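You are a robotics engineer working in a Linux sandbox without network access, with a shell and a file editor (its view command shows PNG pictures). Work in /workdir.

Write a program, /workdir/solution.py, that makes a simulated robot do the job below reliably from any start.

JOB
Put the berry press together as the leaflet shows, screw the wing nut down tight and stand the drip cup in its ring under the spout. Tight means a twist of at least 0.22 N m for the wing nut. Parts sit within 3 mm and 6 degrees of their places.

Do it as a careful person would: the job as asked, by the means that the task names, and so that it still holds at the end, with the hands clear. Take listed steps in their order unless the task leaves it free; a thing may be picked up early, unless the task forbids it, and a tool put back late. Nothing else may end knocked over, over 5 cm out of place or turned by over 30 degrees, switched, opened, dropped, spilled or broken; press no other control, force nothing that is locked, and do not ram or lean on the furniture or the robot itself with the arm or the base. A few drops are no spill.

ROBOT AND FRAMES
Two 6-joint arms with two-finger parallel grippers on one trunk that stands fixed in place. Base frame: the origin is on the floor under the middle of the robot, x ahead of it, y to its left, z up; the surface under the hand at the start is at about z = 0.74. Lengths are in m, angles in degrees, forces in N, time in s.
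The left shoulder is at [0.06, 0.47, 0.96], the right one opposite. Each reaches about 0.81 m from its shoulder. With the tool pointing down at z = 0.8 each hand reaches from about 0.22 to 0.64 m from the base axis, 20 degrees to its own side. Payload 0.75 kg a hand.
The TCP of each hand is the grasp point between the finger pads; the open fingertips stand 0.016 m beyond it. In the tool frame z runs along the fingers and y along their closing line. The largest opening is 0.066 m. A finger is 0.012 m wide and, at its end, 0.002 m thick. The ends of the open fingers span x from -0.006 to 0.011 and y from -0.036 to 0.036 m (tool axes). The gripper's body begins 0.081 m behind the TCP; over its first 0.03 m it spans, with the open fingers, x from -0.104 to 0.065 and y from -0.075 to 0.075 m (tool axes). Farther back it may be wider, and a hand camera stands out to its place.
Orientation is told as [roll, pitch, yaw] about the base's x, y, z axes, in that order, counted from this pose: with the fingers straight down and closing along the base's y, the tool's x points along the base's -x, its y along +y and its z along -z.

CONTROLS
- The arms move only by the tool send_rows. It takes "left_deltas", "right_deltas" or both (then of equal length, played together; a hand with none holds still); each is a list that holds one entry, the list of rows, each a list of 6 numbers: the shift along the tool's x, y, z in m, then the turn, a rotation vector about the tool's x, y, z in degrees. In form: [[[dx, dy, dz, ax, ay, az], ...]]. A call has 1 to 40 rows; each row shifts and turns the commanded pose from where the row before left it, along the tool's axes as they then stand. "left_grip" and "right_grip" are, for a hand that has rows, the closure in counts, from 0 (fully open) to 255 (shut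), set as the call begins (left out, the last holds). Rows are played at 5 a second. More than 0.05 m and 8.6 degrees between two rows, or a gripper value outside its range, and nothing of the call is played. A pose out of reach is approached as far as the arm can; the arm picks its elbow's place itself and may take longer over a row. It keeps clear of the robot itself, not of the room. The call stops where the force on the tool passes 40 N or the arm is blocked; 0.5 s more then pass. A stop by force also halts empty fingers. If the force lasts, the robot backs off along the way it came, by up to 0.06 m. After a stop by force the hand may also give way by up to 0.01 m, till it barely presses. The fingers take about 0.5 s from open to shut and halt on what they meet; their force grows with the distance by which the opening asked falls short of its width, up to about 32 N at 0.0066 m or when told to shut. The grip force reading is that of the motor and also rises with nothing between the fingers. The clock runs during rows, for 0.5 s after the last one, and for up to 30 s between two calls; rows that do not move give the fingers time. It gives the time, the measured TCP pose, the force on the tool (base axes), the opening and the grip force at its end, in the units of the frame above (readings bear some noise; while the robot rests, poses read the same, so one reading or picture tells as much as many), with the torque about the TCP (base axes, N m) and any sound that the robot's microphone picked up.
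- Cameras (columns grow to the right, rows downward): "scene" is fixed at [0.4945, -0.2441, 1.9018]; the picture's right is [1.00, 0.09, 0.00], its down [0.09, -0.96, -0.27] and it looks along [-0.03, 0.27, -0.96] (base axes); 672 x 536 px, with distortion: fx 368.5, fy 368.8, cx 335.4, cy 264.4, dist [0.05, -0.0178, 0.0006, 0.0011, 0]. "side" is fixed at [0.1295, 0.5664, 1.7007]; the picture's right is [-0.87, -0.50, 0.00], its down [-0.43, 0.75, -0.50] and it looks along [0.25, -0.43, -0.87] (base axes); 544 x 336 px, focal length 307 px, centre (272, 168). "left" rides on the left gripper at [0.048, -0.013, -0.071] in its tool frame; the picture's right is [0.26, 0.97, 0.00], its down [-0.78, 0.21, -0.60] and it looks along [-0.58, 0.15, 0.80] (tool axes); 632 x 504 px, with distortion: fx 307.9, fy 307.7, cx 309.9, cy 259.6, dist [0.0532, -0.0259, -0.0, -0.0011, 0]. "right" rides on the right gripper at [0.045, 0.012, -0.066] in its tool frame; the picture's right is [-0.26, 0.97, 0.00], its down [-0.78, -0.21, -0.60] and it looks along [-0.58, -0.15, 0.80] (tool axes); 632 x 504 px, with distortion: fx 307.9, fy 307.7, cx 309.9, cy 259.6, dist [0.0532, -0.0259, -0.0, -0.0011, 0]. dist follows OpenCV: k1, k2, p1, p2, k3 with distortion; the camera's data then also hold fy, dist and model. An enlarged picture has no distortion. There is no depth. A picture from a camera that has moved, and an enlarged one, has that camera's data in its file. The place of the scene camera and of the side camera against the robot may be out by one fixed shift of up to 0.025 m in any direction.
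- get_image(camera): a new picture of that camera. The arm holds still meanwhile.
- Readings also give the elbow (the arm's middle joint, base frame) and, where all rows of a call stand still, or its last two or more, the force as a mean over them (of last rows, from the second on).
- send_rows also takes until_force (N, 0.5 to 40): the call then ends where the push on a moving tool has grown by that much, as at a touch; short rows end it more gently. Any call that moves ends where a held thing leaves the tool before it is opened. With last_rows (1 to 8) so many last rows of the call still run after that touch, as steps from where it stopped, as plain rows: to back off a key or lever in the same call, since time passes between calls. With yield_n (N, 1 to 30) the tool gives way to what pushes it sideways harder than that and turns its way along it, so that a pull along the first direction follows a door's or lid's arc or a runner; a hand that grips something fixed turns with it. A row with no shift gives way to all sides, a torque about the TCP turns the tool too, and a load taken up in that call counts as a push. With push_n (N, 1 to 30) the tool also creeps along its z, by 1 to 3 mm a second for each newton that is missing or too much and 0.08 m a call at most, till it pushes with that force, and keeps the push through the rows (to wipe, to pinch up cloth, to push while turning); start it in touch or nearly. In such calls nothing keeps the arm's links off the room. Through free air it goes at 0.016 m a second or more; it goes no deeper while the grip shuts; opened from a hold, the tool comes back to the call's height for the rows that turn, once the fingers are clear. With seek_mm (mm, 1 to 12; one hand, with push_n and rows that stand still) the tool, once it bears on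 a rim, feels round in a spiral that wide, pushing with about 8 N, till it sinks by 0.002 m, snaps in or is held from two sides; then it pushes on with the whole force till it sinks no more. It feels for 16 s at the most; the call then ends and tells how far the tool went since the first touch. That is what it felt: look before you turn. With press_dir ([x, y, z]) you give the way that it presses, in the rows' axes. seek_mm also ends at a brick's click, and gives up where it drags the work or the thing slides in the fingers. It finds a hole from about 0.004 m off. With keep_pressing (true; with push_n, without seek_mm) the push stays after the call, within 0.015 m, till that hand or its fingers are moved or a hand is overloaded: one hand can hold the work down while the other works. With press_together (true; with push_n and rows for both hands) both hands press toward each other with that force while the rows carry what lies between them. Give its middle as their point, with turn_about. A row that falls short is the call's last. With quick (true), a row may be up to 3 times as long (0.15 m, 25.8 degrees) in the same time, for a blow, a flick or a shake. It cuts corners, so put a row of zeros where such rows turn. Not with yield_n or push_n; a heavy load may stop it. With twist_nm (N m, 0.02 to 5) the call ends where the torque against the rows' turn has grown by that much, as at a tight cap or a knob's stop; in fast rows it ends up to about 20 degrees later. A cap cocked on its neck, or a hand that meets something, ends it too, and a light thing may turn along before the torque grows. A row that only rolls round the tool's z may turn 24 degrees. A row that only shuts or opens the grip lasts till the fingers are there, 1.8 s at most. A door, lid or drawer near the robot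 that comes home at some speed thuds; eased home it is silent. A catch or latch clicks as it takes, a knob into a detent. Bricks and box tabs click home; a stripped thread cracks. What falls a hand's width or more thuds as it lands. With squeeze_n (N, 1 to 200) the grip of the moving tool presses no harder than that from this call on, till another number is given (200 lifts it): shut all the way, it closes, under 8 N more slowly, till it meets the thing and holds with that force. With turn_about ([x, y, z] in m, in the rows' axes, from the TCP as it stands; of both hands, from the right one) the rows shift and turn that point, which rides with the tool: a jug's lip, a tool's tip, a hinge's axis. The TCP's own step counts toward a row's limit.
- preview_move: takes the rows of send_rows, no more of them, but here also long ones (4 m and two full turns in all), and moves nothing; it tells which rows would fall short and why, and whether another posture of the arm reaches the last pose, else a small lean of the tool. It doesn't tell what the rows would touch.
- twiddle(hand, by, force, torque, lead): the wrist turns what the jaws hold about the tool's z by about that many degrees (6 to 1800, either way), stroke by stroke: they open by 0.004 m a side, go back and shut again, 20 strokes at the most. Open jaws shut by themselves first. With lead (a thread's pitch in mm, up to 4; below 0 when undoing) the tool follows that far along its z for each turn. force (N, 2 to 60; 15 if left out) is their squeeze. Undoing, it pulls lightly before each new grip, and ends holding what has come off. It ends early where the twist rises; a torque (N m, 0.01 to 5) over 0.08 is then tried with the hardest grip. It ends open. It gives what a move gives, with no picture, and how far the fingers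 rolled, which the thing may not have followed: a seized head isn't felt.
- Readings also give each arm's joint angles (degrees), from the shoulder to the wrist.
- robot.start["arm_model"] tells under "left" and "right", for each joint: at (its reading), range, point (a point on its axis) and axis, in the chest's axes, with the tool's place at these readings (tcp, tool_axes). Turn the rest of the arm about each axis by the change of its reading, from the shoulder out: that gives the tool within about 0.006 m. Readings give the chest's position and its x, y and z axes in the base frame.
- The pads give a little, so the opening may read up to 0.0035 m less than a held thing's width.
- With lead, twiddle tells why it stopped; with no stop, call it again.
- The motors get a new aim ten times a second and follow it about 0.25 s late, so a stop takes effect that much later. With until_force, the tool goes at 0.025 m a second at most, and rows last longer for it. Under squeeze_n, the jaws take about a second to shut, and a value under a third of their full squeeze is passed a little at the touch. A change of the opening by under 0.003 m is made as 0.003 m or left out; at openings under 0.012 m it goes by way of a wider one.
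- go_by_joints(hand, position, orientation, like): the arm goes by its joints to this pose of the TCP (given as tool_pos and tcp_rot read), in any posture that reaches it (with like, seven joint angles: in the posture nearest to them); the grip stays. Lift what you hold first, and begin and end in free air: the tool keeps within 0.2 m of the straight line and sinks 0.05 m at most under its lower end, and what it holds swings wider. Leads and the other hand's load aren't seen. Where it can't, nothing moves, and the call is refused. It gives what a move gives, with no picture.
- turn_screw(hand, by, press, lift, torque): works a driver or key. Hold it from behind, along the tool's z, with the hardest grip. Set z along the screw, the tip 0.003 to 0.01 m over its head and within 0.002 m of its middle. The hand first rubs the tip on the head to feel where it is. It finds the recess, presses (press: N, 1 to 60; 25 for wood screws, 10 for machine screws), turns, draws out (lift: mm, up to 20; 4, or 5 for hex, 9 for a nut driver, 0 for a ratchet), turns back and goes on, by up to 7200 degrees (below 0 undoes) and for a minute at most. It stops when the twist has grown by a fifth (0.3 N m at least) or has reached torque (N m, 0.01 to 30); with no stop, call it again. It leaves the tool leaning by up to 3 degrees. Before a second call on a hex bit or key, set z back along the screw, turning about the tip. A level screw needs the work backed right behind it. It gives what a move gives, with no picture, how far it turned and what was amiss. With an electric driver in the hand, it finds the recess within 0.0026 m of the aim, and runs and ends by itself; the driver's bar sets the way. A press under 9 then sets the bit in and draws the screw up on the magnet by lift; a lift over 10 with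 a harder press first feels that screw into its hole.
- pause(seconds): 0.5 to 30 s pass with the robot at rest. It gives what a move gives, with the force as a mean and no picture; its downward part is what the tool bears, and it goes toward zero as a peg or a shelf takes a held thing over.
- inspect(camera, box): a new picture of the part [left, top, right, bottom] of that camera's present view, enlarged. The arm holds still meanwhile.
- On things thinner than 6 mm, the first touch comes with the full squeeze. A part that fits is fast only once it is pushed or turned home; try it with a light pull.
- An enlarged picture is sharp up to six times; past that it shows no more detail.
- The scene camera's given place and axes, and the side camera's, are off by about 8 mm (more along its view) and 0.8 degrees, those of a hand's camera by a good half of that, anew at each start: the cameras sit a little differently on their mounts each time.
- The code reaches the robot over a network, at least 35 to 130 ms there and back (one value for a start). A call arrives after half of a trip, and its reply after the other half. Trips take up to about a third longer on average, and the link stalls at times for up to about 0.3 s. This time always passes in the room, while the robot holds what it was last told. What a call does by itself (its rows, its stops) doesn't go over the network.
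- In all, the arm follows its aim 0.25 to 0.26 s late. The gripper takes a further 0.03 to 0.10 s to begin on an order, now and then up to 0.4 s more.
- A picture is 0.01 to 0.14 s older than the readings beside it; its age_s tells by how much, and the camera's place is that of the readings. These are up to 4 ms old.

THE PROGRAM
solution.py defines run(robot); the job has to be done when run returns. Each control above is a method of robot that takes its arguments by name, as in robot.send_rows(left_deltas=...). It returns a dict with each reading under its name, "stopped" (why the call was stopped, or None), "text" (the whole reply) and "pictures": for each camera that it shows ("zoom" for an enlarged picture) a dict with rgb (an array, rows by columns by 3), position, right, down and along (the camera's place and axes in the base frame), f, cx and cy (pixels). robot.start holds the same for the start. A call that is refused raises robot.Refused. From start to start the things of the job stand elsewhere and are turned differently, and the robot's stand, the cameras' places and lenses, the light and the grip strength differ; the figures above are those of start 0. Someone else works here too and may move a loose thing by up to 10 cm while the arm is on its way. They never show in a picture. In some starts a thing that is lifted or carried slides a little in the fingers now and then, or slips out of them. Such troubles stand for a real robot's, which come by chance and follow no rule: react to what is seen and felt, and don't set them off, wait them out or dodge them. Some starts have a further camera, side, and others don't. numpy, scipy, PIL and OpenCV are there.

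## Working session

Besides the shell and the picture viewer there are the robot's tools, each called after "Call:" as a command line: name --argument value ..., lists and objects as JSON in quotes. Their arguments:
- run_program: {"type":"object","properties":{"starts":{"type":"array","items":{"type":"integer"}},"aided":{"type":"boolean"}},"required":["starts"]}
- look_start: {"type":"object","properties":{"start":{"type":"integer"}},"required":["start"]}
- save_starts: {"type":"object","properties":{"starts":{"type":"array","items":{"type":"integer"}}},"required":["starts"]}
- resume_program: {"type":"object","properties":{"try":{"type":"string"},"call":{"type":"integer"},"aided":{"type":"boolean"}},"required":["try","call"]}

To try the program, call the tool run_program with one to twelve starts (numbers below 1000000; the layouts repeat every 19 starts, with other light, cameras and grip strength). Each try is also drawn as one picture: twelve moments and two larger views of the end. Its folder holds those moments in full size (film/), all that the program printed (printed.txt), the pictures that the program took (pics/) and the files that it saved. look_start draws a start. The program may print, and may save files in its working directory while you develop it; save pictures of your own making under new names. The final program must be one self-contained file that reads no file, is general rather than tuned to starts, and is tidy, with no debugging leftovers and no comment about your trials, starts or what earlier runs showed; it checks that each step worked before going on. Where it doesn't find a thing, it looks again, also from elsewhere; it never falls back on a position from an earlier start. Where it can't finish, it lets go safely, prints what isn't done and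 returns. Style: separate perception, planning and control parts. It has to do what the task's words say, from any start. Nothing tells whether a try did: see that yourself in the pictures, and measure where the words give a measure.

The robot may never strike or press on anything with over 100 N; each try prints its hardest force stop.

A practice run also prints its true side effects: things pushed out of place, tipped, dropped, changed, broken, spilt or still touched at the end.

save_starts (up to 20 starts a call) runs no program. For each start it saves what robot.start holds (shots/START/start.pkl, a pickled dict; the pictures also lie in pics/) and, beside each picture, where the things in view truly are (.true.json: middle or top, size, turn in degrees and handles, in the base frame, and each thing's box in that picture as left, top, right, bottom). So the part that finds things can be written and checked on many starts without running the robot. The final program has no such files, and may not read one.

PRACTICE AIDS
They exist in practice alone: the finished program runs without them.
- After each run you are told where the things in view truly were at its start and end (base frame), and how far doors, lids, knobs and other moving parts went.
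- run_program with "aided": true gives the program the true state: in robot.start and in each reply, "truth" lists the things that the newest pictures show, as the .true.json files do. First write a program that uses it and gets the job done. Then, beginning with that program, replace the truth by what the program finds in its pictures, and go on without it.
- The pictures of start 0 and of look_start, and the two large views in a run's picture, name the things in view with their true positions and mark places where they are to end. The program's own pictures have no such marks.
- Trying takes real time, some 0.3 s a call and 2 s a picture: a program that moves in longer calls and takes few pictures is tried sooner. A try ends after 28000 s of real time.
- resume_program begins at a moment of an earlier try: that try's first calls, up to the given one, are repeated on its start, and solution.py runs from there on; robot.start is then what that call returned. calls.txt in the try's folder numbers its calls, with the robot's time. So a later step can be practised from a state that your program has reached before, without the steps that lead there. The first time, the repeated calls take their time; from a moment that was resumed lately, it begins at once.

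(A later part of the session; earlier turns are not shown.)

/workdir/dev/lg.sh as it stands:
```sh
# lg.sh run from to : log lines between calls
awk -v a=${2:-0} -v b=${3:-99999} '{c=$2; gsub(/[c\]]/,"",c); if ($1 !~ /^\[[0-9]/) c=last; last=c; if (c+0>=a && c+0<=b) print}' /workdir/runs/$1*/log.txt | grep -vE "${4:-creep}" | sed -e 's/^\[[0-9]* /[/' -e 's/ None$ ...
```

Call:
run_program --starts '[77,78,87,88,103]'

```text
start 77: the program ran to its end; ended at 2218 s after 1201 calls; force stops 0; side effects: none; picture: runs/069_start77/film.png
truly, at the start (base frame, m): sieve disc middle [0.343, -0.251, 0.759], turned -104.0 degrees; basket stave middle [0.32, 0.48, 0.779], turned 42.0 degrees; basket stave middle [0.291, 0.097, 0.779], turned 89.0 degrees; basket stave middle [0.467, 0.532, 0.779], turned -52.0 degrees; basket stave middle [0.391, 0.504, 0.779], turned -2.0 degrees; basket stave middle [0.307, 0.316, 0.787], turned 68.0 degrees; basket stave middle [0.611, 0.075, 0.779], turned 47.0 degrees; basket stave middle [0.28, 0.055, 0.779], turned 136.0 degrees; basket stave middle [0.588, 0.141, 0.779], turned -142.0 degrees; steel hoop middle [0.58, 0.3, 0.762], turned -119.0 degrees; press plate middle [0.424, -0.549, 0.77], turned -166.0 degrees; spacer block middle [0.482, -0.209, 0.753], turned -72.0 degrees; spacer block middle [0.726, -0.386, 0.745], turned -131.0 degrees; thrust washer middle [0.458, -0.4, 0.76], turned -94.0 degrees; drip cup middle [0.497, -0.306, 0.765], turned 27.0 degrees; wing nut middle [0.672, -0.198, 0.752], turned -135.0 degrees
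truly, at the end (base frame, m): sieve disc middle [0.459, 0.012, 0.825], turned 108.0 degrees; basket stave middle [0.425, 0.056, 0.853], turned 128.0 degrees; basket stave middle [0.416, -0.021, 0.853], turned -142.0 degrees; basket stave middle [0.452, -0.041, 0.853], turned 83.0 degrees; basket stave middle [0.465, 0.067, 0.853], turned 83.0 degrees; basket stave middle [0.514, 0.007, 0.853], turned 173.0 degrees; basket stave middle [0.405, 0.02, 0.853], turned -7.0 degrees; basket stave middle [0.493, -0.03, 0.853], turned 128.0 degrees; basket stave middle [0.502, 0.047, 0.853], turned -142.0 degrees; steel hoop middle [0.459, 0.014, 0.881], turned -96.0 degrees; press plate middle [0.459, 0.014, 0.866], turned 85.0 degrees; spacer block middle [0.459, 0.014, 0.901], turned -148.0 degrees; spacer block middle [0.458, 0.013, 0.912], turned -91.0 degrees; thrust washer middle [0.459, 0.012, 0.922], turned 129.0 degrees; drip cup middle [0.444, -0.119, 0.775], turned -71.0 degrees; wing nut middle [0.459, 0.013, 0.938], turned -167.0 degrees
stave 3: the stave and its place cannot be made out
stave 3: the stave and its place cannot be made out
stave 3: the stave and its place cannot be made out
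stave 3: the stave and its place cannot be made out
stave 3: the stave and its place cannot be made out
stave 3: the stave and its place cannot be made out
stave 3: the stave and its place cannot be made out
stave 3: the stave and its place cannot be made out
stave 3: the stave and its place cannot be made out
stave 3: the stave and its place cannot be made out
stave 3: the stave and its place cannot be made out
stave 3: the stave and its place cannot be made out
stave 3: the stave and its place cannot be made out
stave 3: the stave and its place cannot be made out
stave 3: the stave and its place cannot be made out
stave 3: the stave and its place cannot be made out
screwing down: the wing nut is not to be seen on the spindle
The press is together, the nut is tight, the cup is in its ring.

start 78: the program ran to its end; ended at 959 s after 494 calls; force stops 0; side effects: none; picture: runs/069_start78/film.png
truly, at the start (base frame, m): sieve disc middle [0.33, -0.148, 0.759], turned -92.0 degrees; basket stave middle [0.462, 0.608, 0.779], turned -143.0 degrees; basket stave middle [0.344, 0.504, 0.787], turned 2.0 degrees; basket stave middle [0.354, 0.425, 0.787], turned -7.0 degrees; basket stave middle [0.394, 0.239, 0.77], turned -8.0 degrees; basket stave middle [0.364, 0.563, 0.779], turned -119.0 degrees; basket stave middle [0.634, 0.23, 0.779], turned -85.0 degrees; basket stave middle [0.297, 0.235, 0.779], turned -88.0 degrees; basket stave middle [0.649, 0.046, 0.779], turned -96.0 degrees; steel hoop middle [0.488, 0.405, 0.765], turned 84.0 degrees; press plate middle [0.325, -0.271, 0.778], turned -92.0 degrees; spacer block middle [0.497, -0.235, 0.753], turned -103.0 degrees; spacer block middle [0.403, -0.392, 0.745], turned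 -46.0 degrees; thrust washer middle [0.434, -0.301, 0.76], turned -92.0 degrees; drip cup middle [0.603, -0.26, 0.762], turned -85.0 degrees; wing nut middle [0.604, -0.123, 0.758], turned -31.0 degrees
truly, at the end (base frame, m): sieve disc middle [0.438, 0.12, 0.825], turned -152.0 degrees; basket stave middle [0.493, 0.12, 0.853], turned 0.0 degrees; basket stave middle [0.383, 0.12, 0.853], turned 179.0 degrees; basket stave middle [0.354, 0.425, 0.787], turned -7.0 degrees; basket stave middle [0.438, 0.065, 0.853], turned 90.0 degrees; basket stave middle [0.399, 0.081, 0.853], turned 45.0 degrees; basket stave middle [0.399, 0.159, 0.853], turned 135.0 degrees; basket stave middle [0.477, 0.081, 0.853], turned 135.0 degrees; basket stave middle [0.438, 0.175, 0.853], turned -90.0 degrees; steel hoop middle [0.488, 0.405, 0.765], turned 84.0 degrees; press plate middle [0.325, -0.271, 0.778], turned -92.0 degrees; spacer block middle [0.497, -0.235, 0.753], turned -103.0 degrees; spacer block middle [0.403, -0.392, 0.745], turned -46.0 degrees; thrust washer middle [0.434, -0.301, 0.76], turned -92.0 degrees; drip cup middle [0.603, -0.26, 0.762], turned -85.0 degrees; wing nut middle [0.604, -0.123, 0.758], turned -31.0 degrees
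stave 4: no stave can be brought to its place
stave 4: no stave can be brought to its place
stave 4: no stave can be brought to its place
Giving up: stave 4 did not work out
Not done: stave 4, hoop, press plate, lower spacer block, upper spacer block, thrust washer, wing nut, drip cup, tightening the wing nut

start 87: the program ran to its end; ended at 1941 s after 1014 calls; force stops 0; side effects: none; picture: runs/069_start87/film.png
truly, at the start (base frame, m): sieve disc middle [0.331, -0.441, 0.759], turned -87.0 degrees; basket stave middle [0.448, 0.377, 0.779], turned 117.0 degrees; basket stave middle [0.52, 0.278, 0.787], turned 64.0 degrees; basket stave middle [0.533, 0.325, 0.779], turned -132.0 degrees; basket stave middle [0.293, 0.176, 0.787], turned 164.0 degrees; basket stave middle [0.355, 0.218, 0.787], turned 34.0 degrees; basket stave middle [0.454, 0.243, 0.787], turned 25.0 degrees; basket stave middle [0.65, 0.012, 0.779], turned 151.0 degrees; basket stave middle [0.586, -0.072, 0.779], turned 107.0 degrees; steel hoop middle [0.524, 0.095, 0.761], turned 112.0 degrees; press plate middle [0.352, -0.633, 0.777], turned 13.0 degrees; spacer block middle [0.471, -0.454, 0.753], turned 61.0 degrees; spacer block middle [0.63, -0.242, 0.745], turned -140.0 degrees; thrust washer middle [0.448, -0.583, 0.76], turned -87.0 degrees; drip cup middle [0.507, -0.553, 0.765], turned 96.0 degrees; wing nut middle [0.725, -0.455, 0.752], turned 131.0 degrees
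truly, at the end (base frame, m): sieve disc middle [0.439, -0.13, 0.825], turned -117.0 degrees; basket stave middle [0.438, -0.075, 0.853], turned -90.0 degrees; basket stave middle [0.493, -0.13, 0.853], turned -180.0 degrees; basket stave middle [0.383, -0.13, 0.853], turned 180.0 degrees; basket stave middle [0.399, -0.091, 0.853], turned -45.0 degrees; basket stave middle [0.477, -0.091, 0.853], turned -135.0 degrees; basket stave middle [0.438, -0.185, 0.853], turned 90.0 degrees; basket stave middle [0.477, -0.169, 0.853], turned 135.0 degrees; basket stave middle [0.399, -0.168, 0.853], turned -135.0 degrees; steel hoop middle [0.438, -0.131, 0.881], turned 92.0 degrees; press plate middle [0.438, -0.13, 0.866], turned 136.0 degrees; spacer block middle [0.438, -0.13, 0.901], turned -74.0 degrees; spacer block middle [0.439, -0.13, 0.912], turned -139.0 degrees; thrust washer middle [0.439, -0.13, 0.922], turned -56.0 degrees; drip cup middle [0.44, -0.262, 0.775], turned -38.0 degrees; wing nut middle [0.438, -0.13, 0.938], turned 157.0 degrees
stave 7: the stave does not go in
The press is together, the nut is tight, the cup is in its ring.

start 88: the program ran to its end; ended at 1687 s after 828 calls; force stops 0; side effects: bp plate is still touched; picture: runs/069_start88/film.png
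truly, at the start (base frame, m): sieve disc middle [0.321, -0.189, 0.759], turned 173.0 degrees; basket stave middle [0.336, 0.604, 0.779], turned 45.0 degrees; basket stave middle [0.286, 0.438, 0.787], turned 104.0 degrees; basket stave middle [0.429, 0.423, 0.787], turned 15.0 degrees; basket stave middle [0.427, 0.362, 0.787], turned 32.0 degrees; basket stave middle [0.438, 0.316, 0.787], turned -103.0 degrees; basket stave middle [0.493, 0.289, 0.787], turned -16.0 degrees; basket stave middle [0.575, 0.236, 0.747], turned 140.0 degrees; basket stave middle [0.585, 0.177, 0.779], turned -25.0 degrees; steel hoop middle [0.575, 0.439, 0.76], turned -1.0 degrees; press plate middle [0.443, -0.134, 0.778], turned 176.0 degrees; spacer block middle [0.642, 0.174, 0.745], turned 82.0 degrees; spacer block middle [0.586, -0.303, 0.753], turned -5.0 degrees; thrust washer middle [0.431, -0.31, 0.76], turned -88.0 degrees; drip cup middle [0.595, -0.038, 0.757], turned -164.0 degrees; wing nut middle [0.64, -0.151, 0.752], turned 87.0 degrees
truly, at the end (base frame, m): sieve disc middle [0.438, 0.119, 0.825], turned -64.0 degrees; basket stave middle [0.438, 0.174, 0.853], turned -90.0 degrees; basket stave middle [0.477, 0.159, 0.853], turned -135.0 degrees; basket stave middle [0.383, 0.12, 0.853], turned 180.0 degrees; basket stave middle [0.399, 0.159, 0.853], turned 135.0 degrees; basket stave middle [0.477, 0.081, 0.853], turned 135.0 degrees; basket stave middle [0.493, 0.12, 0.853], turned 0.0 degrees; basket stave middle [0.414, 0.095, 0.856], turned 48.0 degrees; basket stave middle [0.438, 0.065, 0.853], turned 90.0 degrees; steel hoop middle [0.438, 0.121, 0.881], turned -89.0 degrees; press plate middle [0.245, 0.607, 1.299], turned 79.0 degrees; spacer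 block middle [0.642, 0.174, 0.745], turned 82.0 degrees; spacer block middle [0.586, -0.303, 0.753], turned -5.0 degrees; thrust washer middle [0.431, -0.31, 0.76], turned -88.0 degrees; drip cup middle [0.595, -0.038, 0.757], turned -164.0 degrees; wing nut middle [0.64, -0.151, 0.752], turned 87.0 degrees
press plate: the press plate does not go all the way down
press plate: the press plate does not go all the way down
press plate: the press plate does not go all the way down
press plate: the press plate and its place cannot be made out
press plate: nothing bears the press plate there
press plate: the press plate and its place cannot be made out
press plate: nothing bears the press plate there
press plate: the press plate and its place cannot be made out
press plate: nothing bears the press plate there
press plate: the press plate and its place cannot be made out
press plate: nothing bears the press plate there
press plate: the press plate and its place cannot be made out
press plate: nothing bears the press plate there
press plate: the press plate and its place cannot be made out
press plate: nothing bears the press plate there
press plate: the press plate and its place cannot be made out
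press plate: nothing bears the press plate there
press plate: the press plate and its place cannot be made out
press plate: nothing bears the press plate there
press plate: the press plate and its place cannot be made out
Giving up: press plate did not work out
Not done: press plate, lower spacer block, upper spacer block, thrust washer, wing nut, drip cup, tightening the wing nut
Built in, but not seen to sit: stave 8

start 103: the program ran to its end; ended at 1462 s after 728 calls; force stops 0; side effects: none; picture: runs/069_start103/film.png
truly, at the start (base frame, m): sieve disc middle [0.505, -0.533, 0.751], turned 7.0 degrees; basket stave middle [0.461, 0.484, 0.779], turned 6.0 degrees; basket stave middle [0.42, 0.516, 0.779], turned -73.0 degrees; basket stave middle [0.369, 0.016, 0.779], turned -166.0 degrees; basket stave middle [0.398, -0.049, 0.779], turned -8.0 degrees; basket stave middle [0.531, 0.192, 0.787], turned -150.0 degrees; basket stave middle [0.443, 0.303, 0.787], turned -4.0 degrees; basket stave middle [0.713, 0.118, 0.779], turned -28.0 degrees; basket stave middle [0.507, 0.326, 0.787], turned 113.0 degrees; steel hoop middle [0.656, 0.275, 0.76], turned -11.0 degrees; press plate middle [0.46, -0.344, 0.778], turned -173.0 degrees; spacer block middle [0.59, -0.288, 0.753], turned 49.0 degrees; spacer block middle [0.448, -0.24, 0.753], turned 31.0 degrees; thrust washer middle [0.548, -0.4, 0.76], turned -90.0 degrees; drip cup middle [0.635, -0.43, 0.765], turned -29.0 degrees; wing nut middle [0.692, -0.247, 0.76], turned -144.0 degrees
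truly, at the end (base frame, m): sieve disc middle [0.538, 0.019, 0.825], turned -69.0 degrees; basket stave middle [0.577, 0.059, 0.853], turned -135.0 degrees; basket stave middle [0.593, 0.02, 0.853], turned -1.0 degrees; basket stave middle [0.538, -0.035, 0.853], turned 90.0 degrees; basket stave middle [0.577, -0.019, 0.853], turned -45.0 degrees; basket stave middle [0.483, 0.02, 0.853], turned 180.0 degrees; basket stave middle [0.499, 0.059, 0.853], turned 135.0 degrees; basket stave middle [0.538, 0.074, 0.853], turned -90.0 degrees; basket stave middle [0.499, -0.019, 0.853], turned -135.0 degrees; steel hoop middle [0.537, 0.021, 0.881], turned -90.0 degrees; press plate middle [0.538, 0.02, 0.866], turned 7.0 degrees; spacer block middle [0.538, 0.02, 0.912], turned 34.0 degrees; spacer block middle [0.538, 0.02, 0.901], turned 151.0 degrees; thrust washer middle [0.539, 0.02, 0.922], turned 60.0 degrees; drip cup middle [0.537, -0.114, 0.775], turned 32.0 degrees; wing nut middle [0.538, 0.02, 0.938], turned -166.0 degrees
screwing down: the fingertips ride up on the wing nut
The press is together, the nut is tight, the cup is in its ring.
```

```bash
cd /workdir; grep -n "#####\|=====\|chain\|survey\|recall\|TROUBLE" runs/069_start78/log.txt | cut -c1-210 | tail -42
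```

```text
1:[75 c21] recall 14 ['stave']
2:[75 c21] survey [] 14
17:[107 c41] ##### sieve disc
18:[107 c41] ===== at[34,-14]:l 0.9 w26z15 t-30 o48 > sieve:l 0.8 w26z15 t-30 o41
21:[115 c46] chain at[34,-14]:l 1.0 w26z15 t-30 o48 > sieve:l 0.8 w26z15 t-30 o41
53:[157 c86] ##### stave 2
54:[157 c86] ===== at[30,24]:l 0.1 w14z52 t15 o36 > S2:l 1.7 w14z52 t15 o29
56:[163 c89] chain at[30,24]:l 0.1 w14z52 t15 o36 > S2:l 1.7 w14z52 t15 o29
76:[196 c118] ##### stave 8
77:[196 c118] ===== at[37,57]:l 0.3 w14z52 t-23 o36 > S8:l 0.6 w14z52 t-23 o29
79:[204 c122] chain at[36,57]:l 0.3 w14z52 t-22 o36 > S8:l 0.6 w14z52 t-23 o29
99:[238 c151] ##### stave 3
100:[238 c151] ===== at[46,61]:l 0.1 w14z52 t15 o36 > S3:l 0.4 w14z52 t15 o29
102:[241 c154] chain at[46,61]:l 0.1 w14z52 t15 o36 > S3:l 0.4 w14z52 t15 o29
122:[271 c182] ##### stave 6
123:[271 c182] ===== at[64,24]:l 0.2 w14z52 t23 o36 > S6:l 0.5 w14z52 t22 o29
125:[278 c186] chain at[64,24]:l 0.2 w14z52 t22 o36 > S6:l 0.5 w14z52 t22 o29
145:[312 c215] ##### stave 5
146:[317 c215] ===== at[65,5]:l 3.5 w6z72 t-45 sk-13 o34 up > S5:l 1.6 w6z72 t-45 o21
148:[323 c218] chain at[66,5]:l 3.3 w6z72 t-45 sk-26 o40 > S5:l 1.6 w6z72 t-45 o21
236:[470 c348] ##### stave 1
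237:[476 c348] ===== at[40,24]:l 0.2 w14z52 t23 o36 > lie[60,57]:l 0.2 w14z52 t0 o29 > lie[60,57]:l 1.6 w6z72 t45 o21 > S1:l 1.5 w6z72 t-45 o21
239:[487 c351] chain at[40,24]:l 0.4 w14z52 t20 o36 > lie[60,57]:l 0.2 w14z52 t0 o29 > lie[60,57]:l 1.6 w6z72 t45 o21 > S1:l 1.5 w6z72 t-45 o21
252:[513 c374] ===== at[58,60]:l 1.1 w6z72 t45 o28 > S1:l 1.5 w6z72 t-45 o21
254:[518 c377] chain at[58,60]:l 1.2 w6z72 t45 o28 > S1:l 1.5 w6z72 t-45 o21
274:[547 c405] ##### stave 7
276:[585 c425] recall 16 []
277:[585 c425] survey [('stave', 0.62), ('stave', 0.61)] 16
278:[585 c425] ===== at[35,51]:l 0.1 w14z52 t15 o36 > S7:l 0.4 w14z52 t15 o29
280:[594 c428] chain at[35,51]:l 0.1 w14z52 t15 o36 > S7:l 0.4 w14z52 t15 o29
301:[626 c457] ##### stave 4
302:[627 c457] TROUBLE stave 4 no stave can be brought to its place
304:[672 c477] recall 16 []
305:[672 c477] survey [('stave', 0.62)] 16
306:[672 c477] TROUBLE stave 4 no stave can be brought to its place
308:[712 c494] recall 15 ['stave']
309:[712 c494] survey [('stave', 0.62)] 16
310:[712 c494] TROUBLE stave 4 no stave can be brought to its place
```

```bash
cd /workdir; sed -n '/##### stave 8/,/#####.*[^8]$/p' runs/069_start88/log.txt | cut -c1-200 | head -60
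```

```text
[453 c336] ##### stave 8
[456 c336] ===== at[57,23]:l 3.2 w32z32 t-22 sk-26 o66 up > S8:l 3.8 w32z32 t68 o41 up
[464 c340] see stave 0.91 0.74 [2.0, -0.4, -0.2]mm [0.6, -0.2, -0.2]deg
[467 c340] chain at[57,23]:l 3.3 w32z32 t-22 sk-26 o66 up > S8:l 3.8 w32z32 t68 o41 up
[470 c343] see stave 1.0 0.66 [-0.1, 0.1, -0.4]mm [-0.2, 0.6, -0.0]deg
[472 c346] at part [-0.8, -1.3, 0.4] [0.19, 0.17, 0.05] [-4.1, 2.7, 2.3]
[473 c348] closed [30.8, 32.0] [0.13, 0.1, 0.1] [0.5, 0.6, 3.9] 33.1
[484 c354] held 0.5 0.55 [2.8, 0.0, 5.5]mm [0.1, 8.9, -0.4]deg [0.16, 0.13, 0.19]
[484 c354] press 0.73 0.19 [0.1, 0.9, -1.9]mm [-0.3, -0.6, -0.3]deg [0.21, 0.15, 0.13]
[484 c354] slip [0.3, 0.1, 0.4]mm [-0.3, -8.5, -0.2]deg
[484 c354] anew S8:l 2.6 w32z32 t59 o41
[488 c357] held 0.59 0.66 [-1.5, 0.2, 2.1]mm [-0.5, 1.8, 0.2]deg [0.15, 0.13, 0.18]
[488 c357] press 0.68 0.24 [0.1, 0.5, -1.7]mm [-0.3, -0.5, -0.1]deg [0.15, 0.16, 0.13]
[488 c357] slip [-0.0, -0.1, 2.5]mm [-0.1, -1.8, 0.5]deg
[491 c360] held 0.59 0.64 [-0.2, -0.3, 0.2]mm [0.5, -0.1, -0.1]deg [0.14, 0.12, 0.19]
[491 c360] press 0.71 0.24 [0.3, 0.7, -1.7]mm [-0.3, -0.5, -0.1]deg [0.14, 0.15, 0.12]
[494 c363] try 0 [-0.4, 2.2, 16.8]mm [0.4, 0.1, -0.0]deg
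[495 c364]    lower [11.3, 0.3] -1.8
[496 c365]    lower [7.3, 2.3] -0.5
[497 c366]    lower [3.3, 2.9] 0.7
[497 c366] in 0 [-0.3, 2.2, 6.2]mm [0.4, -0.0, 0.1]deg
[498 c367]    lower [0.1, 2.4] -1.1
[499 c368]    lower [-3.0, 5.1] 3.3
[499 c368] down [-0.3, 2.4, 2.1]mm [0.6, 0.2, 0.1]deg
[500 c369] release [-0.1, 0.3, 0.7]mm [0.6, 0.2, -0.2]deg [-2.5, 0.2, 31.4]
[503 c372] press 0.8 0.35 [0.1, 1.2, -1.7]mm [-0.1, -0.7, -0.2]deg [0.11, 0.12, 0.13]
[503 c372] seated 0.38 0.49 0.7 [1.5, -1.0, 0.5]mm [-3.2, -3.2, 1.4]deg
[508 c375] press 0.75 0.47 [0.1, 0.7, -1.5]mm [0.2, -0.2, -0.0]deg [0.16, 0.16, 0.33]
[508 c375] seated 0.17 0.23 0.7 [-0.4, -0.6, -0.2]mm [1.1, -0.7, -0.0]deg
[514 c379] press 0.77 0.46 [-0.0, -1.0, -1.9]mm [-0.1, -0.4, 0.1]deg [0.27, 0.22, 0.26]
[514 c379] seated 0.26 0.38 0.68 [-0.5, 0.8, -0.1]mm [-2.3, -1.6, -0.1]deg
[514 c379] DOUBT stave 8
[531 c399] follow 0.78 [0.1, -0.3, 0.0]mm [0.0, 0.0, -0.0]deg
[558 c399] recall 15 ['stave']
[558 c399] survey [] 15
[559 c399] ##### hoop
```

```bash
cd /workdir && wc -l src/* && ls runs | tail -8 && bash dev/lg.sh 069_start78 440 470 'zzzz' | cut -c1-220 | tail -50
```

```text
    35 src/00_head.py
   263 src/10_geometry.py
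    78 src/15_kinematics.py
   148 src/20_models.py
   373 src/30_vision.py
    28 src/32_mosaic.py
    46 src/35_calibration.py
   132 src/36_world.py
   149 src/37_detect.py
   228 src/38_eyes.py
    72 src/40_goals.py
   573 src/42_planner.py
   224 src/50_arm.py
   592 src/60_job.py
  2941 total
066_start68
067_start68
068_start68
069_start103
069_start77
069_start78
069_start87
069_start88
[c441] held 0.79 0.8 [0.4, -1.2, -1.3]mm [1.2, -0.1, 0.2]deg [0.11, 0.1, 0.26]
[c441] press 0.84 0.34 [1.3, 1.0, 1.7]mm [-0.1, 0.2, 0.5]deg [0.16, 0.1, 0.13]
[c441] slip [0.2, 1.2, -2.0]mm [0.1, -1.2, -0.1]deg
[c444] held 0.77 0.79 [-0.2, 0.1, 0.4]mm [0.0, -0.1, 0.0]deg [0.12, 0.1, 0.33]
[c444] press 0.82 0.33 [1.1, 0.8, 1.8]mm [-0.1, 0.3, 0.4]deg [0.14, 0.1, 0.11]
[c447] try 0 [-0.2, 0.6, 14.4]mm [0.2, 0.0, -0.3]deg
[c448]    lower [12.3, 1.8] -0.3
[c449]    lower [9.3, 3.8] 4.3
[c450]    lower [6.3, 2.1] 0.5
[c451]    lower [3.3, 3.1] 1.7
[c451] in 0 [0.1, -0.4, 6.4]mm [0.2, -0.1, -0.6]deg
[c452]    lower [0.2, 1.6] -1.7
[c453]    lower [-3.0, 3.6] 2.1
[c453] down [0.0, -0.5, 0.6]mm [0.2, -0.1, -0.8]deg
[c454] release [1.5, 0.0, 3.1]mm [0.1, 0.2, -0.2]deg [0.2, 3.2, 43.8]
[c457] press 0.76 0.4 [1.1, 1.0, 2.0]mm [-0.1, 0.3, 0.4]deg [0.13, 0.11, 0.12]
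[c457] seated 0.78 0.82 0.8 [-0.1, -0.4, 1.3]mm [-0.2, -0.1, -0.6]deg
[c457] ##### stave 4
[c457] TROUBLE stave 4 no stave can be brought to its place
```

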